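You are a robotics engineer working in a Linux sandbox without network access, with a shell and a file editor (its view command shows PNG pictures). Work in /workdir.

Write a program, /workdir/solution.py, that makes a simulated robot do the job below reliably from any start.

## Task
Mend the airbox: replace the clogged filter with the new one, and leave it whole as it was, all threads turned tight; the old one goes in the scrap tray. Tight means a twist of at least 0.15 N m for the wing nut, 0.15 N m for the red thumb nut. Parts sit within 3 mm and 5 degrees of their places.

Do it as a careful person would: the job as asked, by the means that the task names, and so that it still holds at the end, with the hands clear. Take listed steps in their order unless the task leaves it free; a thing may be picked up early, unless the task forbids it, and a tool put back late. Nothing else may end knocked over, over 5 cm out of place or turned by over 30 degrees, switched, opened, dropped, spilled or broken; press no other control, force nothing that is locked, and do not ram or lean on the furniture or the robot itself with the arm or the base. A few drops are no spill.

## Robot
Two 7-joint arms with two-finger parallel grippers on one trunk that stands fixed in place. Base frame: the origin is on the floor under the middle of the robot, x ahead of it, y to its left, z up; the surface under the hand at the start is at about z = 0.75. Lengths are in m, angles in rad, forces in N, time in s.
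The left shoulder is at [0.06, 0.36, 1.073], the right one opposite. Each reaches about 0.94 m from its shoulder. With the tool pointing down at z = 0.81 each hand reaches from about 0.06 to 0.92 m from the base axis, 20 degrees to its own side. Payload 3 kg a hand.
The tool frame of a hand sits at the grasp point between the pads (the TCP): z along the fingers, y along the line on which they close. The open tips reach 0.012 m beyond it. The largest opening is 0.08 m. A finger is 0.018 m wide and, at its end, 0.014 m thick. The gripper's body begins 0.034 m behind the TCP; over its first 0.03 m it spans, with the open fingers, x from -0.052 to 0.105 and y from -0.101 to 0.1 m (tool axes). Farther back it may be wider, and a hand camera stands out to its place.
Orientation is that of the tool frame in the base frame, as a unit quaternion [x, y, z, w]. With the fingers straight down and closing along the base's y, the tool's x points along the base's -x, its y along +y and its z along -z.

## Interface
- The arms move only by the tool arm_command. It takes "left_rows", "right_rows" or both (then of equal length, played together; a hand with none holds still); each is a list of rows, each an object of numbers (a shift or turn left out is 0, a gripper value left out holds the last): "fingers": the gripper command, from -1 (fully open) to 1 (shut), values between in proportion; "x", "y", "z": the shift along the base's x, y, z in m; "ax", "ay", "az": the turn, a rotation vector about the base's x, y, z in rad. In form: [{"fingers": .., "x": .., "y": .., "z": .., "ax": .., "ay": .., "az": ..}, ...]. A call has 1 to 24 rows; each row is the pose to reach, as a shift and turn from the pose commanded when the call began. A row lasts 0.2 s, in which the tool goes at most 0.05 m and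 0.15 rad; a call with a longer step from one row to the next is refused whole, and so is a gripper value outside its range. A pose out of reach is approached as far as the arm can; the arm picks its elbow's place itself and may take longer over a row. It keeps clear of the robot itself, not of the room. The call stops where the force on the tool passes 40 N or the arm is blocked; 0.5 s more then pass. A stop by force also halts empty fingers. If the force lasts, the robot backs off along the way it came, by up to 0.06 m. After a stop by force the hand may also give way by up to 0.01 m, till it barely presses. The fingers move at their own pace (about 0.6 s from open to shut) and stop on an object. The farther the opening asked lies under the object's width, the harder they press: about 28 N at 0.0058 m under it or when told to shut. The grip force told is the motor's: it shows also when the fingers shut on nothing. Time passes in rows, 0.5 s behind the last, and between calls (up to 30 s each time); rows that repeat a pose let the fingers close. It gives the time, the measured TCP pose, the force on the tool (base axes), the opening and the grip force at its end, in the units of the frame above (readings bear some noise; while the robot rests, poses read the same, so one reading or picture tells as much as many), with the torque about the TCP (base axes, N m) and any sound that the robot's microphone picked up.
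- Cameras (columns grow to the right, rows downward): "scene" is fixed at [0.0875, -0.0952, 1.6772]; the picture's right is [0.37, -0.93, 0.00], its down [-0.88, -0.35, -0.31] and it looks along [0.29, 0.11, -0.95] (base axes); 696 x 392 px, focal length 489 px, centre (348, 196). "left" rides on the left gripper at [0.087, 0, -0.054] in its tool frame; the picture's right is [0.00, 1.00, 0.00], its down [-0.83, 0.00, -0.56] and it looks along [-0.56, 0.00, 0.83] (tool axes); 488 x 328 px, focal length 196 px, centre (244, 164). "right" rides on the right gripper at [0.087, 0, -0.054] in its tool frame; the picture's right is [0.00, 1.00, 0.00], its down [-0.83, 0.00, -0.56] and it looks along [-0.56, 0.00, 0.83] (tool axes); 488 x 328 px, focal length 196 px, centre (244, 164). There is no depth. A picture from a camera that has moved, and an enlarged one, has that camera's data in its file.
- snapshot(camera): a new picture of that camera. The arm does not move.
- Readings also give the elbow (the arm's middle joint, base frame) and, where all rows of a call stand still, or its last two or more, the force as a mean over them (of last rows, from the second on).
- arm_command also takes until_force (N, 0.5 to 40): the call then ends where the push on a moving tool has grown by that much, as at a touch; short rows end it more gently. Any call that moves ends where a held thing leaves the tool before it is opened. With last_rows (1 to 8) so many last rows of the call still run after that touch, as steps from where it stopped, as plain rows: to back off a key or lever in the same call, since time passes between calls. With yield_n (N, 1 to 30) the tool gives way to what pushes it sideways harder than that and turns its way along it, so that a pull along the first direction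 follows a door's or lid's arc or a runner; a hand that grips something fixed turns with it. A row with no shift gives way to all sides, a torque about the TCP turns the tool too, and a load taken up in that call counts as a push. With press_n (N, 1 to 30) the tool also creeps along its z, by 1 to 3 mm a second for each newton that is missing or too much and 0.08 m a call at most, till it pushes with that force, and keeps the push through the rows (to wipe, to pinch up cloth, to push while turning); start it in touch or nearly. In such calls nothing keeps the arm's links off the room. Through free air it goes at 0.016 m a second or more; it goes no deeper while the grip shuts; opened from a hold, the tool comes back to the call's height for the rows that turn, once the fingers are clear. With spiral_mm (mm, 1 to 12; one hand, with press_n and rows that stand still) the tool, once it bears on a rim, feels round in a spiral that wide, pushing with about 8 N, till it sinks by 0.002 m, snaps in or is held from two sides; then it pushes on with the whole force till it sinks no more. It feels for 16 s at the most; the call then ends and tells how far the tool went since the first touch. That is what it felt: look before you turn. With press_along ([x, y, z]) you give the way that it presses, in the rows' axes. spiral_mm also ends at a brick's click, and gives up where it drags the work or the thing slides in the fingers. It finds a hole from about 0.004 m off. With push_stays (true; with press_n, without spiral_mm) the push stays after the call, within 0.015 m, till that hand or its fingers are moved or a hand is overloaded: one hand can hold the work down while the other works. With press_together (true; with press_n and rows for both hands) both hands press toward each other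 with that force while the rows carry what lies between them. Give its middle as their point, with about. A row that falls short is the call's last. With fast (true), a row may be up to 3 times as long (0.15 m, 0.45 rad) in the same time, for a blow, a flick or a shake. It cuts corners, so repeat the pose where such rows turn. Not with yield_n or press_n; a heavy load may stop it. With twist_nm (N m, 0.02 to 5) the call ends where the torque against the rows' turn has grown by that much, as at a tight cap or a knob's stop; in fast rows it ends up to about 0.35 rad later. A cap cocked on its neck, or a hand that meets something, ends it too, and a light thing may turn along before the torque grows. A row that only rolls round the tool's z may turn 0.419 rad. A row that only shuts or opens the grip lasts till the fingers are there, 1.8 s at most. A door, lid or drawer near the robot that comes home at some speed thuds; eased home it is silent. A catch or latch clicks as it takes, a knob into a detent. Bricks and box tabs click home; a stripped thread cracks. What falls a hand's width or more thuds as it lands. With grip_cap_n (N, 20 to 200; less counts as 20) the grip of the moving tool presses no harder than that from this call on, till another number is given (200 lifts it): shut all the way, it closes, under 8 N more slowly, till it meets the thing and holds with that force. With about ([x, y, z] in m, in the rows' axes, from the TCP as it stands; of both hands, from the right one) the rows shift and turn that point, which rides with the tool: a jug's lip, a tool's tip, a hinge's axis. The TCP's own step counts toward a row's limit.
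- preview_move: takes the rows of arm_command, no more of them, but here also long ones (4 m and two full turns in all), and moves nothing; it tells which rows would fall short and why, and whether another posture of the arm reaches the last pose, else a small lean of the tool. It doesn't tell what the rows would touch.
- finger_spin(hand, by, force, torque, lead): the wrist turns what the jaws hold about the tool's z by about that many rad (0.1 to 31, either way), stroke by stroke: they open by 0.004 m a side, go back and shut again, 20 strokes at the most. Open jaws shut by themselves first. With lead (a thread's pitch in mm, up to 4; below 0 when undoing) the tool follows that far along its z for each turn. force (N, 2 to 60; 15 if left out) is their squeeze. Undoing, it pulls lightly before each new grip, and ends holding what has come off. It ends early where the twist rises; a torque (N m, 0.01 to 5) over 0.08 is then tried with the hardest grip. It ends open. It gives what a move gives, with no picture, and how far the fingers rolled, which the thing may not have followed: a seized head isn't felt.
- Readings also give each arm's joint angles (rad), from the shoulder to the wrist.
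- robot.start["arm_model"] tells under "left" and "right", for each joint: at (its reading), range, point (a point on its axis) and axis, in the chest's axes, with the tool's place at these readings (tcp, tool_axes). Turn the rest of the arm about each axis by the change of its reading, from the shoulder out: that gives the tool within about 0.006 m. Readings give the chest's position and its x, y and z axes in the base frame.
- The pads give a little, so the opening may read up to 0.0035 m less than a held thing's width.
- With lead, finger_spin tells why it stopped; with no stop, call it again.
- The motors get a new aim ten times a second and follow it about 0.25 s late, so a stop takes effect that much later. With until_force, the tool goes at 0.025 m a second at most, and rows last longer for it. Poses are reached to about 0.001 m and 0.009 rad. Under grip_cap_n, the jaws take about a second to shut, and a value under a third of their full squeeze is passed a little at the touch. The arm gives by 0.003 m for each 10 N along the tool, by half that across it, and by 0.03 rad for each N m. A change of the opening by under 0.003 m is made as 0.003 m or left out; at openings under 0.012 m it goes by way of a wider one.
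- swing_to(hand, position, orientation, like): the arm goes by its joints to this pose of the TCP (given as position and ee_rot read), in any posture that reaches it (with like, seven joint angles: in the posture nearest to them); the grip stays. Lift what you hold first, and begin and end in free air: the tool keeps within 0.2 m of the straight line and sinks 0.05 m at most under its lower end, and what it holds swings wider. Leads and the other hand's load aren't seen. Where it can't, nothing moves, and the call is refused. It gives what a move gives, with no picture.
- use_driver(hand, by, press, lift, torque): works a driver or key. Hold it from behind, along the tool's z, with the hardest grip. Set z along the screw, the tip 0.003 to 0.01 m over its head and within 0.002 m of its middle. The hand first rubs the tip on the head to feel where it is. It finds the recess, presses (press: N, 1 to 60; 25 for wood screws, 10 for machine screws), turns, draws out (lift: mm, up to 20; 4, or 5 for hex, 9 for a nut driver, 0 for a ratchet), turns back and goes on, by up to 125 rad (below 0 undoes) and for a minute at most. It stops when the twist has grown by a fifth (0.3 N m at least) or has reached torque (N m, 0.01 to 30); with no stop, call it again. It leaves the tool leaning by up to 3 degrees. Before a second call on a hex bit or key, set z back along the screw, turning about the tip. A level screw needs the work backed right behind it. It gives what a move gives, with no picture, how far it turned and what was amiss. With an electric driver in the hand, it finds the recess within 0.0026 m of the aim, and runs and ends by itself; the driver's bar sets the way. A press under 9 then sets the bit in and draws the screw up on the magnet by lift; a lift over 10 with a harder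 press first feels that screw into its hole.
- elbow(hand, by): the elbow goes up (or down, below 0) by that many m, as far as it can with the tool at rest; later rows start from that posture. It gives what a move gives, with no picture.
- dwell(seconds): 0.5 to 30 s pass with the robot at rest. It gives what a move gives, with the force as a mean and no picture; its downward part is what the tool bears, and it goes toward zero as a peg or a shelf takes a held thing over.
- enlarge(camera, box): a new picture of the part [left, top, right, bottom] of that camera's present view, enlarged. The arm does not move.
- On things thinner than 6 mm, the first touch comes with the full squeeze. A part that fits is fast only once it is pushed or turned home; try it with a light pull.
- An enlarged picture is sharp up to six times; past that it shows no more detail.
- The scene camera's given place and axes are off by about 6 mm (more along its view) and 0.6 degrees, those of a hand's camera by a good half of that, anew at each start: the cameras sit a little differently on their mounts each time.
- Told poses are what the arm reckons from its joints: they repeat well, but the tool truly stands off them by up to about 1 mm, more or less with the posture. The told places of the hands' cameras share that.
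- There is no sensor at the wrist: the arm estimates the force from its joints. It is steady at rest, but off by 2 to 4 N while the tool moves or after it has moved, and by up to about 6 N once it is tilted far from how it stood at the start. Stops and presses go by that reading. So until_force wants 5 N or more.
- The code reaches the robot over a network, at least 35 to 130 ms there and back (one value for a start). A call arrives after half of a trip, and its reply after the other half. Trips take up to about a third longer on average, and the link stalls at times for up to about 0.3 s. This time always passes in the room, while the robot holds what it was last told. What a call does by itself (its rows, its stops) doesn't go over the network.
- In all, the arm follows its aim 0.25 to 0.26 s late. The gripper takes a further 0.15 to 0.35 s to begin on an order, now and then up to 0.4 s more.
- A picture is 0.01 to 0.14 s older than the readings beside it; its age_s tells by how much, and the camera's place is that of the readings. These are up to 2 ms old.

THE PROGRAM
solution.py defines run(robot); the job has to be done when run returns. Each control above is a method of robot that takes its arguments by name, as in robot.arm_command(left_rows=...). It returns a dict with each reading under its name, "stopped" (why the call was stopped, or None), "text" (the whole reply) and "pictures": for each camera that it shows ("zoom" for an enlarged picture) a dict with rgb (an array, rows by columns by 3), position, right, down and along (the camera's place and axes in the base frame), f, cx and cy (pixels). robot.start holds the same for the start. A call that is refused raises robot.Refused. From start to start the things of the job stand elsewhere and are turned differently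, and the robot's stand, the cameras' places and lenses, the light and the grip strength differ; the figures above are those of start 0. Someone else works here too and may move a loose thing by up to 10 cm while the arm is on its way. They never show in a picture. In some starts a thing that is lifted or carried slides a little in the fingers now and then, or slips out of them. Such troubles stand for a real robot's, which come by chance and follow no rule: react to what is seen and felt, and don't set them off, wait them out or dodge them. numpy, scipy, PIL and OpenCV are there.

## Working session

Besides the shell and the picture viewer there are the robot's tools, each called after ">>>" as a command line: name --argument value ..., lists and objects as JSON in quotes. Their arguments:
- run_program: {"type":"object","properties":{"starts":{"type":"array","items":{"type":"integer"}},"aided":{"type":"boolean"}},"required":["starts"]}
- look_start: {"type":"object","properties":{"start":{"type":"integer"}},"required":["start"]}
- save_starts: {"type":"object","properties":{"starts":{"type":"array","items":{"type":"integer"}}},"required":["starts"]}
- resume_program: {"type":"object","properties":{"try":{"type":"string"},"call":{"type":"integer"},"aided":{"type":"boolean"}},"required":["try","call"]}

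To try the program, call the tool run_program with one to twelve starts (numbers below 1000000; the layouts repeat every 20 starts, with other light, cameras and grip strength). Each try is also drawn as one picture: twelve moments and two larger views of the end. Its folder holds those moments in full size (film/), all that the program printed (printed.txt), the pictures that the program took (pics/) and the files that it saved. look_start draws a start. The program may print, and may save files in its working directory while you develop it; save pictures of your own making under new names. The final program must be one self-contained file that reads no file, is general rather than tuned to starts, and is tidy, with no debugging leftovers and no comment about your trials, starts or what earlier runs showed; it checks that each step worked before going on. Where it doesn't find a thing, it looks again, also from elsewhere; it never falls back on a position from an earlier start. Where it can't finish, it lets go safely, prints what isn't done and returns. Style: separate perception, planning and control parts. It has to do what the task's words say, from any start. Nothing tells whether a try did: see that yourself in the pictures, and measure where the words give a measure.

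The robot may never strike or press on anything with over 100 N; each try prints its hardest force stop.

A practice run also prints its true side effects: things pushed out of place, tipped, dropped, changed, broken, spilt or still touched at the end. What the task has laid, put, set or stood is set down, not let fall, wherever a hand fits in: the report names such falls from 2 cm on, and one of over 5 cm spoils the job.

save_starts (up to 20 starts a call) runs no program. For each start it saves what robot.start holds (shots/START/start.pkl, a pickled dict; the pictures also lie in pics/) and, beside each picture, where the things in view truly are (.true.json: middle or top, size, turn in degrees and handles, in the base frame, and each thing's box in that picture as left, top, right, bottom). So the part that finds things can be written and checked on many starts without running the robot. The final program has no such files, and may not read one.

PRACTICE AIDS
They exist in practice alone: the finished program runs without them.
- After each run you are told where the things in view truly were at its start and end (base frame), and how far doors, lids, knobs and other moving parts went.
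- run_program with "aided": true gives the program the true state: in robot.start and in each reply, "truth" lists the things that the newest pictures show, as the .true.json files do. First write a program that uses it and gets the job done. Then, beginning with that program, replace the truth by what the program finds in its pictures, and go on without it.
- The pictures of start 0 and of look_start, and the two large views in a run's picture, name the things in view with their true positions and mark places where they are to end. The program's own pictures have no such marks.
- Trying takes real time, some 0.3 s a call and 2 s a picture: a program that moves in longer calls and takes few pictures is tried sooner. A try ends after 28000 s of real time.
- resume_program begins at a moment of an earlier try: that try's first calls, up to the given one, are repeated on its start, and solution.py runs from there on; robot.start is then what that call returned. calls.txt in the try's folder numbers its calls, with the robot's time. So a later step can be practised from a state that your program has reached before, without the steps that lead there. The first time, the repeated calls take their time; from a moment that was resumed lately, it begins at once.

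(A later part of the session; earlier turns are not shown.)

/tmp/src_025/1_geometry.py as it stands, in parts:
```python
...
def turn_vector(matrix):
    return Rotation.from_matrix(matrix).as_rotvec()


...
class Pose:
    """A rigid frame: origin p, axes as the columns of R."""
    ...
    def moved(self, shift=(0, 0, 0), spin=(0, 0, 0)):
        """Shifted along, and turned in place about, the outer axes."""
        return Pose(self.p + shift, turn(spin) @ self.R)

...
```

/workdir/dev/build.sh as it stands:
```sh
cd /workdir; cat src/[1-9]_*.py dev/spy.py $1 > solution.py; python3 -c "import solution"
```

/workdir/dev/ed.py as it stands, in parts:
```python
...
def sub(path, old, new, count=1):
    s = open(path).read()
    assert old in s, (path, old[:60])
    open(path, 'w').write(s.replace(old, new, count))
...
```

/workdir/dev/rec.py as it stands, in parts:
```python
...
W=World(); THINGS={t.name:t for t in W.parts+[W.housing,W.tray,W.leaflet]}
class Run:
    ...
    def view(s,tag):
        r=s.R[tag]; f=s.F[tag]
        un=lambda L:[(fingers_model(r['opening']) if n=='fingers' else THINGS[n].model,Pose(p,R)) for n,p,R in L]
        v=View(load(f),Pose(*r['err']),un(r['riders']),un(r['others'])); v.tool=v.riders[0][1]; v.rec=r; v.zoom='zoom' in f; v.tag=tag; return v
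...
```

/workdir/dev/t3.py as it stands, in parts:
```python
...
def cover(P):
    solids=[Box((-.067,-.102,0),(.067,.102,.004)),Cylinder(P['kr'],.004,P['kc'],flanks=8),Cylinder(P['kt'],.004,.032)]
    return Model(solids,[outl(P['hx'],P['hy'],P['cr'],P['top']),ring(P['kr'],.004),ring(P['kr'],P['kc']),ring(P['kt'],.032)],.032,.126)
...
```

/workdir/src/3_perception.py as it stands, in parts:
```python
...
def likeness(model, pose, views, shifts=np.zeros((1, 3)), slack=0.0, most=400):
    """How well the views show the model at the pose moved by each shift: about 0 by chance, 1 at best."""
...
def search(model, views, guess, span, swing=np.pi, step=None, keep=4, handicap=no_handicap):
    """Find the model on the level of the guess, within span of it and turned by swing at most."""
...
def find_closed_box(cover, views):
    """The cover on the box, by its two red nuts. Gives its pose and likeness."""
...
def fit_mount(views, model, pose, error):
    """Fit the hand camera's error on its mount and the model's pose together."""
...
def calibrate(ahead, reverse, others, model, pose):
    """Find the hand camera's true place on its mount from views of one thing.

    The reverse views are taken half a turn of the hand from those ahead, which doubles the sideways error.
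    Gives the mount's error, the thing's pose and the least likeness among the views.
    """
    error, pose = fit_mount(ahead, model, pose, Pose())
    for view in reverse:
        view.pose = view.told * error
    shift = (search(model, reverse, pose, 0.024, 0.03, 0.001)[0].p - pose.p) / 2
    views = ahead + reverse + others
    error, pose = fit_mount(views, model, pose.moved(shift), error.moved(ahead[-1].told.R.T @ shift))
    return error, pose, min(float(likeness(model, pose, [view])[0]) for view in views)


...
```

```bash
cd /workdir; sed -n 351,700p src/6_job.py
```

```text
        part, tray = world.held, world.tray
        for _ in range(4):
            self.pilot.travel((*tray.pose.p[:2], BENCH + 0.11, 0, 0))
            try:
                if eyes.locate(tray):
                    self.set_down(tray.pose.p + 0.004 * UP, 0.0)
                    eyes.locate(tray)
                    return world.in_tray(part)
            except Blocked:
                if world.held is None:
                    raise
        raise Failure(f"the {part.name} does not go into the tray")

    def aim_at_stud(self):
        """Bring the held part over its stud, and measure both. Gives the stud's tip, or None if the part hides too much."""
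        world, eyes = self.world, self.eyes
        part = world.held
        for _ in range(5):
            box = world.housing.pose
            over = world.stud_tip(part) + (box.R @ (0.08, 0, 0.05) if part is world.cover else 0.025 * UP)
            self.pilot.travel((*over + world.hold.p[2] * UP, box.yaw, 0))
            view = eyes.view()
            if not eyes.sight(world.box, view):
                if part is world.cover:
                    return None
                eyes.hunt(world.box)
            elif abs(wrap(world.housing.pose.yaw - box.yaw)) < 0.1:
                eyes.measure_hold(view)
                tip = world.stud_tip(part)
                return eyes.measure_stud(view, tip) if part in world.nuts else tip
        raise Failure("the box does not stay in its place")

    def fit(self, level):
        """Put the held part over its stud and lower it to the level. False if it does not go on as it is held."""
        arm, world, checked = self.arm, self.world, self.pilot.checked
        part = world.held
        for _ in range(3):
            tip = self.aim_at_stud() if fit_for_stud(part, world.hold) else None
            if tip is None or not fit_for_stud(part, world.hold):
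                return False
            yaw = world.housing.pose.yaw - wrap((Pose(R=DOWN) * world.hold).yaw, np.pi) * (part is world.cover)
            place = setting_place(part, world.hold, tip, yaw)
            checked(arm.move(raised(place, 0.018)))
            entered = (checked(arm.move(raised(place, 0.009), until_force=8))
                       and checked(arm.settle_on(raised(place, 0.003), until_force=8))
                       and checked(arm.settle_on(raised(place, -0.004), until_force=6, step=0.0015)))
            gap = self.press_down(level) if entered else self.gap_over(level)
            note("fit", part, gap, (arm.pose.p - place[:3])[:2] * 1000)
            if gap > 0.002:
                checked(arm.feel_in())
                gap = self.gap_over(level) if self.gap_over(level) < 0.002 else self.press_down(level)
                note("felt", part, gap, (arm.pose.p - place[:3])[:2] * 1000)
            if -0.0035 < gap < 0.002:
                return True
            checked(arm.rise(place[2] + 0.015 - arm.aim.p[2], 0.01))
        return False

    def install(self):
        """Fit the held part, or else set it aside to take it afresh. True if it is seen in its place."""
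        world, eyes = self.world, self.eyes
        part = world.held
        level = world.seat(part).p[2] + LOOSE * (part in world.nuts)
        if self.in_doubt or not self.fit(level):
            self.in_doubt = True
            self.park()
            eyes.check_box()
            return False
        self.let_go(level)
        world.put_inside(part, part.pose)
        if part in world.nuts and eyes.rise_of(part) is None:
            eyes.hunt(part)
        elif part not in world.nuts:
            eyes.locate(part)
        return part in world.inside and abs(part.pose.p[2] - level) < 0.003

    def recover(self, part):
        """Find a part that has left the fingers."""
        arm = self.arm
        part.pose, self.world.held = Pose.level(*arm.pose.p[:2], BENCH, (arm.pose * self.world.hold).yaw), None
        note("SLIPPED", part, arm.pose.p, peek=True)
        arm.grip(part.ready)
        arm.rise(HOVER)
        self.eyes.hunt(part)

    def carry(self, part, deliver, good_enough=lambda: False):
        """Take the part and deliver it; take it again where that fails, unless it has come to lie well enough."""
        for _ in range(10):
            try:
                self.pick(part)
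                if deliver():
                    return
            except Slipped:
                self.recover(part)
            if good_enough():
                return
        raise Failure(f"the {part.name} could not be put in its place")

    def set_aside(self, part, avoid=()):
        world = self.world
        self.carry(part, partial(self.park, avoid), lambda: not avoid and part not in world.inside and stands_free(world, part))


# ----------------------------------------------------------------------------
# Threads
# ----------------------------------------------------------------------------

PITCH = 0.001 / (2 * np.pi)  # metres that a nut travels for each radian
LOOSE = 0.0062  # how high a nut lies over its seat when it is off the thread
TIGHT = 0.15


class Spanner:
    """Turns nuts with the fingers. The box stands loose on the bench, so the hand leans on it while it twists hard."""

    def __init__(self, handler):
        self.handler, self.eyes, self.arm, self.world = handler, handler.eyes, handler.arm, handler.world

    def reach(self, nut):
        """Bring the fingers round the nut, and give its rise. The wing nut is turned by its hub, with the wings between the fingers."""
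        self.handler.reach_for(nut, [], np.pi / 2 * nut.flat_sided)
        return nut.pose.p[2] - self.world.seat(nut).p[2]

    def grip_point(self, nut, rise):
        return np.r_[nut.pose.p[:2], self.world.seat(nut).p[2] + nut.grip_z + np.clip(rise, 0, LOOSE)]

    def stroke(self, nut, way):
        """The hand's yaw at the start of the next stroke, and its sweep; way is 1 to undo, -1 to do up."""
        arm = self.arm
        if not nut.flat_sided:
            return arm.middle_yaw - 2 * way, 4.0 * way
        start = arm.middle_yaw - 0.8 * way
        start += wrap(arm.aim_yaw - start, np.pi)
        return start, arm.middle_yaw + way * np.pi / 2 - start

    def leave(self, nut):
        """Let go of the nut, and see where the box and the nut now are. Gives its rise, which is endless if it is off its stud."""
        arm = self.arm
        arm.grip(nut.ready)
        arm.rise(HOVER)
        yaw = arm.aim_yaw + np.pi / 2
        self.eyes.check_box()
        nut.pose = Pose.level(*nut.pose.p, yaw)
        for _ in range(3):
            self.handler.hover_over(nut)
            rise = self.eyes.rise_of(nut)
            if rise is not None:
                return rise
            self.eyes.hunt(nut)
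            if nut not in self.world.inside:
                return np.inf
        raise Failure(f"the {nut.name} is not seen on its stud")

    def unscrew(self, nut):
        arm = self.arm
        for _ in range(4):
            rise = self.reach(nut)
            start, sweep = self.stroke(nut, 1)
            going = (arm.regrip(nut.ready, self.grip_point(nut, rise), start)
                     and arm.twist_through([0.0] + steps(0, 0.6, 0.08) + steps(0.6, sweep, 0.3), 15))
            arm.ease_off()
            while going and rise + sweep * PITCH < LOOSE + 3 * PITCH:
                rise += sweep * PITCH
                start, sweep = self.stroke(nut, 1)
                going = arm.regrip(nut.ready, self.grip_point(nut, rise + 2 * PITCH), start, sweep)
            if self.leave(nut) > LOOSE - 0.0012 and (going or nut not in self.world.inside):
                return
        raise Failure(f"the {nut.name} does not come loose")

    def run_down(self, nut, rise, until):
        """Spin the free nut down to that rise, or until it resists. False if a stroke was stopped."""
        arm, felt = self.arm, []
        while rise > until + 0.3 * PITCH and not (len(felt) > 2 and min(felt[-2:]) > np.median(felt[:-2]) + 0.18):
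            start, sweep = self.stroke(nut, -1)
            sweep = max(sweep, (until - rise) / PITCH)
            point = self.grip_point(nut, rise - 2 * PITCH)
            if rise < LOOSE - 2 * PITCH:
                going = arm.regrip(nut.ready, point, start, sweep, lean=4)
            else:
                going = arm.regrip(nut.ready, point, start) and arm.twist_through([0.0] + steps(0, sweep, 0.25), 6)
            if not going:
                return False
            rise += sweep * PITCH
            felt.append(arm.felt_twist())
        note("spun", nut, np.round(felt, 2).tolist(), arm.push)
        arm.ease_off()
        return True

    def idle_twists(self, nut):
        """What the twist reads while the open hand rolls as it does in tightening."""
        arm, felt = self.arm, []
        arm.grip(nut.ready)
        for _ in range(6):
            arm.twist_through([-0.08] * 2)
            felt.append(arm.felt_twist())
        arm.roll(arm.aim_yaw + 0.48)
        return felt

    def take_hold(self, nut, rise):
        """Grip the nut afresh for tightening. Gives how far the hand can then roll."""
        self.arm.ease_off()
        start, sweep = self.stroke(nut, -1)
        self.arm.regrip(nut.ready, self.grip_point(nut, rise), start)
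        return 0.4 - sweep

    def tighten(self, nut, rise):
        """Turn the nut in small steps until it resists. Gives the twist that it then bears."""
        arm, idle = self.arm, self.idle_twists(nut)
        felt, twists, zero, left = [], np.zeros(4), np.median(idle), 0.0
        while rise > -8 * PITCH and np.sum(twists > 0.1) < 20 and twists[-4:].mean() < (0.27 if nut.flat_sided else 0.19):
            if left <= 0:
                left = self.take_hold(nut, rise)
            angle = 0.07 if twists[-1] > 0.08 else 0.14
            if not arm.twist_through([-angle] * 2, 11):
                break
            rise, left = rise - angle * PITCH, left - angle
            felt.append(arm.felt_twist())
            zero = np.median(idle + felt[:-8])
            twists = np.r_[np.zeros(4), felt - zero]
            note("step", nut, rise / PITCH, twists[-1], arm.twist, arm.push, arm.pose.p[2], peek=twists[-1] > 0.08)
            if arm.pose.p[2] < self.grip_point(nut, rise)[2] - 0.002:
                if not nut.flat_sided and twists[-3:].mean() > 0.08:
                    break
                left = 0.0
        twist = twists[-4:].mean()
        if not nut.flat_sided and twist < 0.26:
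            twist = max(twist, self.wring(nut, zero))
        arm.ease_off()
        return twist

    def wring(self, nut, zero):
        """The last of the turn for a round nut. The pads pass on more twist the less the hand leans, so the lean fades."""
        arm, twists = self.arm, []
        self.take_hold(nut, 0.0)
        for lean in (8, 7, 6, 5, 4, 3, 3):
            arm.twist_through([-0.08] * 2, lean)
            twists.append(arm.felt_twist() - zero)
            note("step", nut, 99.0, twists[-1], arm.twist, arm.push, arm.pose.p[2], peek=True)
            if len(twists) > 3 and np.mean(twists[-4:]) > 0.24:
                break
        return np.mean(twists[-4:])

    def screw_down(self, nut):
        """Gives the twist that the nut was tightened to, or None if it has to be put on its stud again."""
        rise, margin = LOOSE, 3.5 * PITCH
        for attempt in range(4):
            self.reach(nut)
            twist = self.tighten(nut, min(rise, margin)) if self.run_down(nut, rise, margin) else 0.0
            note("done", nut, twist, peek=True)
            rise, margin = self.leave(nut), 10 * PITCH
            if nut not in self.world.inside:
                return None
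            if rise < 0.0015 and (twist > TIGHT + 0.02 or attempt >= 2):
                return twist
            if rise > 0.0015 and twist > TIGHT:
                self.unscrew(nut)
                return None
            rise = max(rise, 0.0)
        raise Failure(f"the {nut.name} does not screw down")


# ----------------------------------------------------------------------------
# The job
# ----------------------------------------------------------------------------


class Job:
    def __init__(self, robot):
        self.robot, self.arm, self.world = robot, Arm(robot, "right"), World()
        self.pilot = Pilot(self.arm, self.world)
        self.camera = Camera(robot, "right")
        self.eyes = Eyes(self.camera, self.pilot)
        self.handler = Handler(self.eyes)
        self.spanner = Spanner(self.handler)

    def get_ready(self):
        """Take the left arm out of the way, and look the bench over."""
        left = Arm(self.robot, "left")
        left.move(np.r_[left.aim.p[:2], 1.15, left.aim_yaw, 0])
        left.move((0.32, 0.58, 1.15, 0, 0))
        self.eyes.survey()

    def take_off(self, part):
        if part in self.world.nuts:
            self.spanner.unscrew(part)
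        self.handler.set_aside(part)

    def scrap(self, part):
        self.handler.carry(part, self.handler.scrap)

    def put_on(self, part):
        self.handler.carry(part, self.handler.install)

    def screw_on(self, nut):
        for _ in range(3):
            self.put_on(nut)
            twist = self.spanner.screw_down(nut)
            if twist is not None:
                print(f"The {nut.name} bears {twist:.2f} N m" + ("." if twist >= TIGHT else ", so it may not be tight."))
                return
        raise Failure(f"the {nut.name} does not take its thread")

    def withdraw(self):
        """Set down what the hand still holds, and take the hand clear."""
        arm, world = self.arm, self.world
        if world.held:
            with suppress(Failure, Slipped):
                self.handler.park()
        if world.held:
            arm.rise(BENCH - arm.pose.p[2], 0.005, until_force=7)
            self.handler.let_go(BENCH)
        elif arm.squeeze > 10:
            arm.grip(arm.opening + 0.012)
        if world.corner is None or not self.pilot.try_travel(free_air(world)):
            arm.rise(max(BENCH + 0.24 - arm.pose.p[2], 0), until_force=15)

    def steps(self):
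        """(what is to be done, how, with which part), in order."""
        world = self.world
        off = (*world.thumb_nuts, world.cover, world.wing_nut, world.plate)
        on = (world.new_filter, world.plate, world.wing_nut, world.cover, *world.thumb_nuts)
        return ([("find the parts", self.get_ready)]
                + [(f"take off the {part.name}", partial(self.take_off, part)) for part in off]
                + [("put the clogged filter in the tray", partial(self.scrap, world.old_filter))]
                + [(f"fit the {part.name}", partial(self.screw_on if part in world.nuts else self.put_on, part)) for part in on])

    def run(self):
        to_do = self.steps()
        try:
            while to_do:
                note("STEP", 13 - len(to_do))
                to_do[0][1]()
                del to_do[0]
            print("The airbox is mended.")
        except Exception as trouble:
            note("TROUBLE", traceback.format_exc())
            print(f"Stopped: {trouble}. Not done: {'; '.join(words for words, _ in to_do)}.")
        with suppress(Failure, self.robot.Refused):
            self.withdraw()


def run(robot):
    Job(robot).run()
```

```bash
cd /workdir; ls; cat dev/rec.py dev/show.py dev/sum.py; ls tries 2>/dev/null | tail -3
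```

```text
dev
pics
runs
shots
solution.py
src
start0
from bundle import *; import pickle,re
W=World(); THINGS={t.name:t for t in W.parts+[W.housing,W.tray,W.leaflet]}
class Run:
    def __init__(s,d):
        s.d=d if d.startswith('runs') else glob.glob('runs/'+d)[0]; s.R={r['tag']:r for r in pickle.load(open(s.d+'/views.pkl','rb'))}; s.log=open(s.d+'/log.txt').read().splitlines()
        fs=sorted([f for f in glob.glob(s.d+'/pics/*.png') if '/000_' not in f],key=lambda f:int(f.split('/')[-1].split('_')[0])); s.F={}; k=0
        for t,r in sorted(s.R.items()):
            p=(Pose(*r['riders'][0][1:])*MOUNT).p
            while np.linalg.norm(np.array(json.load(open(fs[k][:-4]+'.json'))['position'])-p)>0.003: k+=1
            s.F[t]=fs[k]; k+=1
    def view(s,tag):
        r=s.R[tag]; f=s.F[tag]
        un=lambda L:[(fingers_model(r['opening']) if n=='fingers' else THINGS[n].model,Pose(p,R)) for n,p,R in L]
        v=View(load(f),Pose(*r['err']),un(r['riders']),un(r['others'])); v.tool=v.riders[0][1]; v.rec=r; v.zoom='zoom' in f; v.tag=tag; return v
    def group(s,tag):
        "full view and zooms up to tag"
        t=tag
        while t not in s.R or 'zoom' in s.F[t]: t-=1
        return [s.view(k) for k in range(t,tag+1) if k in s.R]
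    def notes(s,what,name):
        return [int(l.split()[1][1:]) for l in s.log if l.startswith(what+' ') and name in l]
def truth_pose(v,thing,near):
    key={'cover':'cover','housing':'filter housing'}.get(thing.name,'thumb' if 'thumb' in thing.name else thing.name)
    t=min([t for t in v.rec['truth'] if key in t['name'] and 'centre' in t],key=lambda t:np.linalg.norm(np.array(t['centre'])[:2]-near[:2]))
    p=Pose.level(*t['centre'],np.radians(t['yaw']+90)); h=.09 if thing.name=='housing' else thing.model.height
    return p*Pose((-0.014*(thing.name=='housing'),0,-h/2))
import sys; sys.path.insert(0,'/workdir/dev')
from rec import *
# usage: show.py run:tag[:thing] ...   draws the group of views ending at tag, with the logged pose
ims=[]
for a in sys.argv[1:]:
    run,tag,*rest=a.split(':'); r=Run(run); tag=int(tag); items=[]
    for l in r.log:
        m=re.match(rf'(sight|rise|hold) c{tag} (.*?) at(\[.*?\]) yaw([-\d.]+)',l)
        if m: items=[(THINGS[m[2]].model,Pose.level(*eval(m[3]),np.radians(float(m[4]))))]
    vs=r.group(tag)
    if rest: vs=[vs[int(k)] for k in rest[0].split(',')]
    ims+=[draw(v,items,1) for v in vs]
save(ims,3)
import sys,glob,re
for d in sorted(glob.glob(f'runs/{sys.argv[1]}_start*'),key=lambda d:int(d.split('start')[1])):
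    L=open(d+'/log.txt').read().splitlines(); o=[]
    for l in L:
        w=l.split()
        if not w: continue
        name=''.join(x[0] for x in w[2:4] if x[0].isalpha() and not x.startswith('at['))
        if w[0]=='straightened': o.append('S')
        elif w[0]=='INJECT': o.append('\n    INJ')
        elif w[0]=='SLIPPED': o.append(f"SLIP:{name}{w[1]}")
        elif w[0]=='HUNT': o.append(f"H:{name}{w[1]}")
        elif w[0]=='MAKE': o.append(l)
        elif w[0]=='clues': o.append(f"cl{l.split(' T')[0].count('], [')+1-l.count(' [] ')}")
        elif w[0]=='examined':
            m=re.search(r'err\[(.*?)\] tyaw\S+ tilt(\d+) ([\d.]+)',l); e=m and max(abs(float(x)) for x in m[1].split())
            o.append(f"ex{w[1]}({w[-1][:4]}"+(f" e{e:.0f} t{float(m[3])*57.3:.0f}/{m[2]})" if m else ')'))
        elif w[0] in('STALE','MOVED'): o.append(f"{w[0]}:{name}{w[1]}")
        elif 'Error' in l or l.startswith(('solution.','Failure','Blocked','__main__')): o.append('\n    !! '+l.strip()[:150])
        elif w[0]=='STEP': step=w[2]
        elif w[0]=='sight' and float(w[-1])<.48: o.append(f'low:{name}{w[1]}={w[-1][:4]}')
        elif w[0]=='hold':
            s=float(re.search(r' ([-\d.]+) p\[',l).group(1))
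            if s<.5: o.append(f'lowhold:{name}{w[1]}={s:.2f}')
        elif w[0]=='fit' and float(re.search(r' (-?0\.\d{4}) ',l).group(1))>.002: o.append(f'miss:{name}{w[1]}')
        elif w[0]=='felt': o.append(f'felt={float(re.search(r" (-?0\.\d{4}) ",l).group(1))*1e3:.1f}')
        elif w[0]=='done': o.append(f'{name}={float(re.search(r" (-?[0-9.]+)( T|$)",l).group(1)):.2f}')
        elif 'passed' in l or 'blocked' in l: o.append('HARD'+w[0])
    print(d.split('_')[1],' '.join(o),'| step',step)
```

```bash
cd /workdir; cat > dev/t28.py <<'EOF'
import sys; sys.path.insert(0,'/workdir/dev')
from rec import *
np.set_printoptions(precision=2,suppress=True,linewidth=200)
for d in sys.argv[1:]:
  for dd in sorted(glob.glob('runs/'+d)):
    r=Run(dd); tags=sorted(r.R)[:14]; vs=[r.view(t) for t in tags]
    far=vs[:2]; box,s=find_closed_box(W.cover.model,far)
    ahead=far+vs[2:6]+vs[10:14]; rev=vs[6:8]; oth=vs[8:10]
    e1,p1=fit_mount(ahead,W.cover.model,box,Pose())
    l1=[float(likeness(W.cover.model,p1,[v])[0]) for v in ahead]
    for v in vs: v.pose=v.told
    e,p,sc=calibrate(ahead,rev,oth,W.cover.model,box)
    print(dd[5:],'box',round(s,2),'e1',e1.p*1e3,np.degrees(turn_vector(e1.R)),'min',round(min(l1),2),'| e',e.p*1e3,np.degrees(turn_vector(e.R)),round(sc,2),flush=True)
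EOF
python3 dev/t28.py '028_start5[2-9]' 025_start46
```

```text
028_start52 box 0.67 e1 [-4.93 -0.77 -0.44] [-0.1  -0.05 -0.09] min 0.59 | e [-5.57 -0.24 -0.07] [-0.1  -0.05 -0.08] 0.6
028_start53 box 0.72 e1 [2.88 2.64 6.45] [-0.7   0.1  -0.36] min 0.55 | e [-1.08  0.68  5.13] [-0.65  0.12 -0.35] 0.56
028_start54 box 0.71 e1 [-2.68  3.69  4.21] [-0.27  0.06 -0.39] min 0.57 | e [-2.74  3.15  3.88] [-0.26  0.05 -0.38] 0.54
028_start55 box 0.77 e1 [ 7.66 -3.1  -3.19] [0.15 0.45 0.21] min 0.68 | e [5.35 3.07 1.25] [0.   0.13 0.42] 0.62
028_start56 box 0.62 e1 [-18.81   7.09   7.24] [-0.48  0.09 -0.11] min 0.43 | e [-30.81   1.46   3.38] [-0.32  0.1  -0.13] -0.05
028_start57 box 0.74 e1 [ 8.36 -4.03  3.17] [-0.   -0.07 -0.05] min 0.58 | e [-0.95  1.38  6.7 ] [-0.03  0.04 -0.05] 0.62
028_start58 box 0.71 e1 [-0.67  0.53  8.46] [-0.16  0.22  0.08] min 0.7 | e [ 1.84 -0.06  8.02] [-0.18  0.23  0.07] 0.64
028_start59 box 0.71 e1 [ 3.9   0.12 -3.92] [-0.08 -0.03  0.34] min 0.6 | e [ 2.33  0.04 -3.99] [-0.09 -0.01  0.34] 0.52
025_start46 box 0.66 e1 [ 0.53  1.2  -0.62] [ 0.13  0.26 -0.32] min 0.53 | e [-0.27  1.58 -0.37] [ 0.15  0.25 -0.32] 0.37
```

```bash
cd /workdir; cat dev/ed.py; python3 - <<'EOF'
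import sys; sys.path.insert(0,'dev')
from ed import *
sub(V,'''    error, pose = fit_mount(ahead, model, pose, Pose())
    for view in reverse:
        view.pose = view.told * error
    shift = (search(model, reverse, pose, 0.024, 0.03, 0.001)[0].p - pose.p) / 2
    views = ahead + reverse + others
    error, pose = fit_mount(views, model, pose.moved(shift), error.moved(ahead[-1].told.R.T @ shift))
''','''    def slid(shift):
        """Camera and thing shifted together on the level, which looks the same in the views ahead."""
        return error.moved(ahead[-1].told.R.T @ shift), pose.moved(shift)

    error, pose = fit_mount(ahead, model, pose, Pose())
    error, pose = slid(ahead[-1].told.R @ error.p * (-1, -1, 0))
    for view in reverse:
        view.pose = view.told * error
    error, pose = slid((search(model, reverse, pose, 0.028, 0.03, 0.001)[0].p - pose.p) / 2)
    views = ahead + reverse + others
    error, pose = fit_mount(views, model, pose, error)
''')
EOF
sh dev/build.sh; time python3 dev/t28.py '028_start5[2-9]' 025_start46 '028_start6*'
```

```text
import os; os.chdir('/workdir')
G,M,V,P,C,J=['src/'+f for f in ('1_geometry.py','2_models.py','3_perception.py','4_planning.py','5_control.py','6_job.py')]
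def sub(path, old, new, count=1):
    s = open(path).read()
    assert old in s, (path, old[:60])
    open(path, 'w').write(s.replace(old, new, count))
def block(path, start, end, new):
    s = open(path).read(); a = s.index(start); b = s.index(end, a + 1)
    open(path, 'w').write(s[:a] + new + s[b:])
028_start52 box 0.67 e1 [-4.93 -0.77 -0.44] [-0.1  -0.05 -0.09] min 0.59 | e [-5.57 -0.24 -0.06] [-0.1  -0.04 -0.08] 0.6
028_start53 box 0.72 e1 [2.88 2.64 6.45] [-0.7   0.1  -0.36] min 0.55 | e [-1.08  0.68  5.13] [-0.65  0.12 -0.35] 0.56
028_start54 box 0.71 e1 [-2.68  3.69  4.21] [-0.27  0.06 -0.39] min 0.57 | e [-2.74  3.15  3.88] [-0.26  0.05 -0.38] 0.54
028_start55 box 0.77 e1 [ 7.66 -3.1  -3.19] [0.15 0.45 0.21] min 0.68 | e [5.35 3.08 1.25] [0.   0.13 0.42] 0.62
028_start56 box 0.62 e1 [-18.81   7.09   7.24] [-0.48  0.09 -0.11] min 0.43 | e [-1.79  0.86  3.08] [-0.5   0.05 -0.08] 0.47
028_start57 box 0.74 e1 [ 8.36 -4.03  3.17] [-0.   -0.07 -0.05] min 0.58 | e [-0.95  1.38  6.7 ] [-0.03  0.04 -0.05] 0.62
028_start58 box 0.71 e1 [-0.67  0.53  8.46] [-0.16  0.22  0.08] min 0.7 | e [ 1.84 -0.06  8.02] [-0.18  0.23  0.07] 0.64
028_start59 box 0.71 e1 [ 3.9   0.12 -3.92] [-0.08 -0.03  0.34] min 0.6 | e [ 2.33  0.04 -3.99] [-0.09 -0.01  0.34] 0.52
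025_start46 box 0.66 e1 [ 0.53  1.2  -0.62] [ 0.13  0.26 -0.32] min 0.53 | e [-0.27  1.58 -0.37] [ 0.15  0.25 -0.32] 0.37
028_start60 box 0.75 e1 [ 5.75 -1.63 -7.75] [-0.24  0.05 -0.41] min 0.67 | e [ 4.05 -0.08 -6.76] [-0.19  0.03 -0.4 ] 0.64
028_start61 box 0.77 e1 [-1.05  0.42 -1.03] [0.07 0.24 0.24] min 0.68 | e [-1.43  1.62 -0.31] [0.06 0.23 0.24] 0.68
028_start62 box 0.75 e1 [-0.55  1.72  0.18] [ 0.15 -0.05 -0.18] min 0.63 | e [ 1.1   0.22 -0.89] [ 0.16 -0.05 -0.17] 0.62
028_start63 box 0.71 e1 [ 2.82  2.89 -0.31] [-0.36 -0.07  0.04] min 0.62 | e [ 2.55  2.92 -0.26] [-0.34 -0.07  0.04] 0.54
real	0m25.075s
user	0m25.099s
sys	0m0.140s
```

```bash
cd /workdir; sh dev/build.sh dev/drop.py; cp -r src /tmp/src_029
```

```text
(no output)
```

>>> run_program --starts '[64,65,66,67,68,69,70,71,72,73,74,75]' --aided true

```text
start 64: the program ran to its end; ended at 1345 s after 859 calls; force stops 0; side effects: none; picture: runs/029_start64/film.png
truly, at the start (base frame, m): air filter housing middle [0.531, 0.0, 0.795], turned -102.0 degrees; new filter middle [0.561, -0.269, 0.779], turned 127.0 degrees; housing cover middle [0.517, 0.003, 0.836], turned -102.0 degrees; red thumb nut middle [0.534, 0.081, 0.833], turned -102.0 degrees; red thumb nut middle [0.5, -0.075, 0.833], turned -102.0 degrees; scrap tray top [0.535, 0.227, 0.754], turned -123.0 degrees; scrap tray middle [0.535, 0.227, 0.765], turned -123.0 degrees; airbox leaflet middle [0.816, -0.068, 0.883], turned -85.0 degrees
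truly, at the end (base frame, m): air filter housing middle [0.534, -0.004, 0.795], turned -103.0 degrees; housing cover middle [0.521, -0.001, 0.836], turned -102.0 degrees; red thumb nut middle [0.538, 0.077, 0.833], turned -118.0 degrees; red thumb nut middle [0.503, -0.079, 0.833], turned 97.0 degrees; clogged filter middle [0.534, 0.227, 0.783], turned -90.0 degrees; scrap tray top [0.535, 0.227, 0.754], turned -123.0 degrees; scrap tray middle [0.535, 0.227, 0.765], turned -123.0 degrees
The wing nut bears 0.30 N m.
The right thumb nut bears 0.25 N m.
The left thumb nut bears 0.19 N m.
The airbox is mended.
cpu 136

start 65: the program ran to its end; ended at 1109 s after 753 calls; force stops 0; side effects: none; picture: runs/029_start65/film.png
truly, at the start (base frame, m): air filter housing middle [0.486, -0.03, 0.795], turned -93.0 degrees; new filter middle [0.572, -0.237, 0.779], turned -133.0 degrees; housing cover middle [0.472, -0.03, 0.836], turned -93.0 degrees; red thumb nut middle [0.476, 0.05, 0.833], turned -93.0 degrees; red thumb nut middle [0.468, -0.11, 0.833], turned -93.0 degrees; scrap tray top [0.502, 0.164, 0.754], turned -84.0 degrees; airbox leaflet middle [0.701, 0.099, 0.883], turned -93.0 degrees; scrap tray middle [0.502, 0.164, 0.765], turned -84.0 degrees
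truly, at the end (base frame, m): air filter housing middle [0.484, -0.031, 0.795], turned -93.0 degrees; new filter middle [0.47, -0.031, 0.783], turned -121.0 degrees; housing cover middle [0.471, -0.031, 0.836], turned -93.0 degrees; red thumb nut middle [0.474, 0.05, 0.833], turned -9.0 degrees; red thumb nut middle [0.467, -0.11, 0.833], turned 21.0 degrees; clogged filter middle [0.501, 0.163, 0.783], turned -90.0 degrees; scrap tray top [0.502, 0.164, 0.754], turned -84.0 degrees; scrap tray middle [0.502, 0.164, 0.765], turned -84.0 degrees; airbox leaflet middle [0.701, 0.099, 0.883], turned -93.0 degrees
The wing nut bears 0.29 N m.
The right thumb nut bears 0.27 N m.
The left thumb nut bears 0.25 N m.
The airbox is mended.
cpu 67

start 66: the program ran to its end; ended at 880 s after 504 calls; force stops 1, the hardest at 40 N; side effects: none; picture: runs/029_start66/film.png
truly, at the start (base frame, m): air filter housing middle [0.358, -0.081, 0.795], turned -100.0 degrees; new filter middle [0.355, -0.277, 0.779], turned -106.0 degrees; housing cover middle [0.344, -0.079, 0.836], turned -100.0 degrees; red thumb nut middle [0.359, 0.0, 0.833], turned -100.0 degrees; red thumb nut middle [0.33, -0.157, 0.833], turned -100.0 degrees; scrap tray top [0.391, 0.166, 0.754], turned -86.0 degrees; airbox leaflet middle [0.607, -0.136, 0.883], turned -93.0 degrees; scrap tray middle [0.391, 0.166, 0.765], turned -86.0 degrees
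truly, at the end (base frame, m): air filter housing middle [0.358, -0.082, 0.795], turned -100.0 degrees; new filter middle [0.336, -0.121, 0.799], turned -9.0 degrees; filter end plate middle [0.534, 0.207, 0.757], turned 180.0 degrees; housing cover middle [0.399, -0.438, 0.766], turned -135.0 degrees; wing nut middle [0.294, 0.237, 0.758], turned 60.0 degrees; red thumb nut middle [0.278, 0.162, 0.759], turned -87.0 degrees; red thumb nut middle [0.474, 0.129, 0.761], turned 173.0 degrees; clogged filter middle [0.391, 0.165, 0.783], turned -90.0 degrees
Stopped: the new filter was not found. Not done: fit the new filter; fit the end plate; fit the wing nut; fit the cover; fit the right thumb nut; fit the left thumb nut.
cpu 158

start 67: the program ran to its end; ended at 1148 s after 721 calls; force stops 0; side effects: none; picture: runs/029_start67/film.png
truly, at the start (base frame, m): air filter housing middle [0.445, -0.007, 0.795], turned -70.0 degrees; new filter middle [0.383, -0.252, 0.779], turned 170.0 degrees; housing cover middle [0.431, -0.012, 0.836], turned -70.0 degrees; red thumb nut middle [0.405, 0.064, 0.833], turned -70.0 degrees; red thumb nut middle [0.458, -0.087, 0.833], turned -70.0 degrees; scrap tray top [0.474, 0.258, 0.754], turned -92.0 degrees; airbox leaflet middle [0.689, 0.117, 0.883], turned -92.0 degrees; scrap tray middle [0.474, 0.258, 0.765], turned -92.0 degrees
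truly, at the end (base frame, m): air filter housing middle [0.449, -0.002, 0.795], turned -76.0 degrees; housing cover middle [0.435, -0.007, 0.836], turned -76.0 degrees; red thumb nut middle [0.416, 0.072, 0.833], turned -100.0 degrees; red thumb nut middle [0.455, -0.084, 0.833], turned -96.0 degrees; clogged filter middle [0.473, 0.257, 0.783], turned -90.0 degrees; scrap tray top [0.474, 0.258, 0.754], turned -92.0 degrees; airbox leaflet middle [0.689, 0.117, 0.883], turned -92.0 degrees; scrap tray middle [0.474, 0.258, 0.765], turned -92.0 degrees
The wing nut bears 0.28 N m.
The right thumb nut bears 0.22 N m.
The left thumb nut bears 0.27 N m.
The airbox is mended.
cpu 62

start 68: the program ran to its end; ended at 868 s after 503 calls; force stops 1, the hardest at 40 N; side effects: none; picture: runs/029_start68/film.png
truly, at the start (base frame, m): air filter housing middle [0.501, -0.119, 0.795], turned -100.0 degrees; new filter middle [0.567, -0.348, 0.779], turned -44.0 degrees; housing cover middle [0.487, -0.117, 0.836], turned -100.0 degrees; red thumb nut middle [0.501, -0.038, 0.833], turned -100.0 degrees; red thumb nut middle [0.474, -0.195, 0.833], turned -100.0 degrees; scrap tray top [0.48, 0.136, 0.754], turned -76.0 degrees; airbox leaflet middle [0.78, -0.191, 0.883], turned -87.0 degrees; scrap tray middle [0.48, 0.136, 0.765], turned -76.0 degrees
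truly, at the end (base frame, m): air filter housing middle [0.503, -0.118, 0.795], turned -98.0 degrees; new filter middle [0.567, -0.348, 0.779], turned -44.0 degrees; filter end plate middle [0.648, 0.083, 0.757], turned -121.0 degrees; housing cover middle [0.41, -0.369, 0.766], turned -90.0 degrees; wing nut middle [0.574, 0.097, 0.758], turned 90.0 degrees; red thumb nut middle [0.53, -0.488, 0.759], turned -149.0 degrees; red thumb nut middle [0.439, -0.518, 0.759], turned -177.0 degrees; clogged filter middle [0.502, -0.053, 0.819], turned -44.0 degrees; scrap tray top [0.48, 0.136, 0.754], turned -76.0 degrees; scrap tray middle [0.48, 0.136, 0.765], turned -76.0 degrees; airbox leaflet middle [0.78, -0.191, 0.883], turned -87.0 degrees
Stopped: the clogged filter was not found. Not done: put the clogged filter in the tray; fit the new filter; fit the end plate; fit the wing nut; fit the cover; fit the right thumb nut; fit the left thumb nut.
cpu 216

start 69: the program ran to its end; ended at 1519 s after 815 calls; force stops 0; side effects: none; picture: runs/029_start69/film.png
truly, at the start (base frame, m): air filter housing middle [0.394, -0.027, 0.795], turned -104.0 degrees; new filter middle [0.366, -0.311, 0.779], turned 11.0 degrees; housing cover middle [0.38, -0.024, 0.836], turned -104.0 degrees; red thumb nut middle [0.399, 0.054, 0.833], turned -104.0 degrees; red thumb nut middle [0.361, -0.101, 0.833], turned -104.0 degrees; scrap tray top [0.364, 0.261, 0.754], turned -86.0 degrees; airbox leaflet middle [0.667, -0.066, 0.883], turned -102.0 degrees; scrap tray middle [0.364, 0.261, 0.765], turned -86.0 degrees
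truly, at the end (base frame, m): air filter housing middle [0.396, -0.028, 0.795], turned -103.0 degrees; housing cover middle [0.382, -0.025, 0.836], turned -103.0 degrees; red thumb nut middle [0.401, 0.053, 0.833], turned -107.0 degrees; red thumb nut middle [0.365, -0.103, 0.833], turned 168.0 degrees; clogged filter middle [0.364, 0.261, 0.783], turned -90.0 degrees; scrap tray top [0.364, 0.261, 0.754], turned -86.0 degrees; airbox leaflet middle [0.683, -0.07, 0.883], turned -102.0 degrees; scrap tray middle [0.364, 0.261, 0.765], turned -86.0 degrees
The wing nut bears 0.30 N m.
The right thumb nut bears 0.26 N m.
The left thumb nut bears 0.22 N m.
The airbox is mended.
cpu 594

start 70: the program ran to its end; ended at 1408 s after 857 calls; force stops 0; side effects: none; picture: runs/029_start70/film.png
truly, at the start (base frame, m): air filter housing middle [0.374, -0.01, 0.795], turned -98.0 degrees; new filter middle [0.393, -0.202, 0.779], turned 155.0 degrees; housing cover middle [0.36, -0.009, 0.836], turned -98.0 degrees; red thumb nut middle [0.371, 0.071, 0.833], turned -98.0 degrees; red thumb nut middle [0.35, -0.088, 0.833], turned -98.0 degrees; scrap tray top [0.43, 0.308, 0.754], turned -99.0 degrees; airbox leaflet middle [0.616, -0.027, 0.883], turned -91.0 degrees; scrap tray middle [0.43, 0.308, 0.765], turned -99.0 degrees
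truly, at the end (base frame, m): air filter housing middle [0.361, -0.012, 0.795], turned -103.0 degrees; housing cover middle [0.348, -0.009, 0.836], turned -104.0 degrees; red thumb nut middle [0.366, 0.069, 0.833], turned 50.0 degrees; red thumb nut middle [0.329, -0.087, 0.833], turned -125.0 degrees; clogged filter middle [0.428, 0.307, 0.783], turned -90.0 degrees; scrap tray top [0.43, 0.308, 0.754], turned -99.0 degrees; airbox leaflet middle [0.616, -0.027, 0.883], turned -91.0 degrees
The wing nut bears 0.28 N m.
The right thumb nut bears 0.28 N m.
The left thumb nut bears 0.30 N m.
The airbox is mended.
cpu 153

start 71: the program ran to its end; ended at 614 s after 356 calls; force stops 0; side effects: none; picture: runs/029_start71/film.png
truly, at the start (base frame, m): air filter housing middle [0.482, 0.052, 0.795], turned -90.0 degrees; new filter middle [0.55, -0.203, 0.779], turned -144.0 degrees; housing cover middle [0.468, 0.051, 0.836], turned -90.0 degrees; red thumb nut middle [0.467, 0.131, 0.833], turned -90.0 degrees; red thumb nut middle [0.468, -0.029, 0.833], turned -90.0 degrees; scrap tray top [0.447, 0.28, 0.754], turned -106.0 degrees; airbox leaflet middle [0.775, 0.01, 0.883], turned -102.0 degrees; scrap tray middle [0.447, 0.28, 0.765], turned -106.0 degrees
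truly, at the end (base frame, m): air filter housing middle [0.481, 0.053, 0.795], turned -88.0 degrees; new filter middle [0.513, -0.124, 0.792], turned -178.0 degrees; filter end plate middle [0.407, -0.369, 0.757], turned -97.0 degrees; housing cover middle [0.408, -0.189, 0.766], turned -90.0 degrees; wing nut middle [0.484, -0.352, 0.758], turned 120.0 degrees; red thumb nut middle [0.528, -0.308, 0.759], turned -26.0 degrees; red thumb nut middle [0.512, -0.338, 0.759], turned -29.0 degrees; clogged filter middle [0.449, 0.282, 0.783], turned -90.0 degrees; scrap tray top [0.447, 0.28, 0.754], turned -106.0 degrees; scrap tray middle [0.447, 0.28, 0.765], turned -106.0 degrees
Stopped: the new filter lies where the hand cannot get at it. Not done: fit the new filter; fit the end plate; fit the wing nut; fit the cover; fit the right thumb nut; fit the left thumb nut.
cpu 56

start 72: the program ran to its end; ended at 2204 s after 1035 calls; force stops 0; side effects: none; picture: runs/029_start72/film.png
truly, at the start (base frame, m): air filter housing middle [0.5, -0.082, 0.795], turned -124.0 degrees; new filter middle [0.504, -0.382, 0.779], turned 117.0 degrees; housing cover middle [0.488, -0.074, 0.836], turned -124.0 degrees; red thumb nut middle [0.533, -0.008, 0.833], turned -124.0 degrees; red thumb nut middle [0.443, -0.14, 0.833], turned -124.0 degrees; scrap tray top [0.497, 0.166, 0.754], turned -121.0 degrees; airbox leaflet middle [0.769, 0.023, 0.883], turned -90.0 degrees; scrap tray middle [0.497, 0.166, 0.765], turned -121.0 degrees
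truly, at the end (base frame, m): air filter housing middle [0.498, -0.082, 0.795], turned -124.0 degrees; housing cover middle [0.487, -0.074, 0.836], turned -124.0 degrees; red thumb nut middle [0.532, -0.008, 0.833], turned 20.0 degrees; red thumb nut middle [0.442, -0.14, 0.833], turned -130.0 degrees; clogged filter middle [0.497, 0.165, 0.783], turned -90.0 degrees; scrap tray top [0.497, 0.166, 0.754], turned -121.0 degrees; scrap tray middle [0.497, 0.166, 0.765], turned -121.0 degrees; airbox leaflet middle [0.773, 0.024, 0.883], turned -89.0 degrees
The wing nut bears 0.30 N m.
The right thumb nut bears 0.22 N m.
The left thumb nut bears 0.28 N m.
The airbox is mended.
cpu 1010

start 73: the program ran to its end; ended at 1300 s after 767 calls; force stops 0; side effects: none; picture: runs/029_start73/film.png
truly, at the start (base frame, m): air filter housing middle [0.515, -0.159, 0.795], turned -91.0 degrees; new filter middle [0.565, -0.421, 0.779], turned 129.0 degrees; housing cover middle [0.501, -0.159, 0.836], turned -91.0 degrees; red thumb nut middle [0.502, -0.079, 0.833], turned -91.0 degrees; red thumb nut middle [0.5, -0.239, 0.833], turned -91.0 degrees; scrap tray top [0.482, 0.077, 0.754], turned -84.0 degrees; scrap tray middle [0.482, 0.077, 0.765], turned -84.0 degrees; airbox leaflet middle [0.797, -0.189, 0.883], turned -88.0 degrees
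truly, at the end (base frame, m): air filter housing middle [0.513, -0.161, 0.795], turned -92.0 degrees; housing cover middle [0.499, -0.161, 0.836], turned -91.0 degrees; red thumb nut middle [0.501, -0.081, 0.833], turned -47.0 degrees; red thumb nut middle [0.497, -0.241, 0.833], turned -114.0 degrees; clogged filter middle [0.482, 0.077, 0.783], turned -90.0 degrees; scrap tray top [0.482, 0.077, 0.754], turned -84.0 degrees; scrap tray middle [0.482, 0.077, 0.765], turned -84.0 degrees; airbox leaflet middle [0.797, -0.189, 0.883], turned -88.0 degrees
The wing nut bears 0.31 N m.
The right thumb nut bears 0.37 N m.
The left thumb nut bears 0.34 N m.
The airbox is mended.
cpu 152

start 74: the program ran to its end; ended at 157 s after 92 calls; force stops 0; side effects: none; picture: runs/029_start74/film.png
truly, at the start (base frame, m): air filter housing middle [0.45, -0.116, 0.795], turned -76.0 degrees; new filter middle [0.361, -0.352, 0.779], turned 61.0 degrees; housing cover middle [0.436, -0.12, 0.836], turned -76.0 degrees; red thumb nut middle [0.417, -0.042, 0.833], turned -76.0 degrees; red thumb nut middle [0.456, -0.197, 0.833], turned -76.0 degrees; airbox leaflet middle [0.695, -0.077, 0.883], turned -87.0 degrees; scrap tray middle [0.408, 0.143, 0.765], turned -101.0 degrees
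truly, at the end (base frame, m): air filter housing middle [0.45, -0.116, 0.795], turned -76.0 degrees; new filter middle [0.361, -0.352, 0.779], turned 61.0 degrees; housing cover middle [0.437, -0.12, 0.836], turned -76.0 degrees; red thumb nut middle [0.417, -0.042, 0.833], turned -76.0 degrees; red thumb nut middle [0.503, -0.018, 0.759], turned -83.0 degrees; scrap tray top [0.408, 0.143, 0.754], turned -101.0 degrees; airbox leaflet middle [0.695, -0.077, 0.883], turned -87.0 degrees; scrap tray middle [0.408, 0.143, 0.765], turned -101.0 degrees
Stopped: the right thumb nut lies where the hand cannot get at it. Not done: take off the right thumb nut; take off the left thumb nut; take off the cover; take off the wing nut; take off the end plate; put the clogged filter in the tray; fit the new filter; fit the end plate; fit the wing nut; fit the cover; fit the right thumb nut; fit the left thumb nut.
cpu 16

start 75: the program ran to its end; ended at 1231 s after 781 calls; force stops 1, the hardest at 40 N; side effects: ab knob1 on the floor; picture: runs/029_start75/film.png
truly, at the start (base frame, m): air filter housing middle [0.521, -0.105, 0.795], turned -102.0 degrees; new filter middle [0.588, -0.399, 0.779], turned -149.0 degrees; housing cover middle [0.507, -0.102, 0.836], turned -102.0 degrees; red thumb nut middle [0.523, -0.024, 0.833], turned -102.0 degrees; red thumb nut middle [0.491, -0.181, 0.833], turned -102.0 degrees; scrap tray top [0.517, 0.111, 0.754], turned -109.0 degrees; scrap tray middle [0.517, 0.111, 0.765], turned -109.0 degrees; airbox leaflet middle [0.819, -0.091, 0.883], turned -105.0 degrees
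truly, at the end (base frame, m): air filter housing middle [0.522, -0.103, 0.795], turned -102.0 degrees; housing cover middle [0.509, -0.1, 0.836], turned -101.0 degrees; red thumb nut middle [0.187, 0.332, 0.009], turned 77.0 degrees; red thumb nut middle [0.492, -0.178, 0.833], turned -96.0 degrees; clogged filter middle [0.518, 0.11, 0.783], turned -90.0 degrees; scrap tray top [0.517, 0.111, 0.754], turned -109.0 degrees
The wing nut bears 0.27 N m.
The right thumb nut bears 0.23 N m.
Stopped: the left thumb nut was not found. Not done: fit the left thumb nut.
cpu 184
```

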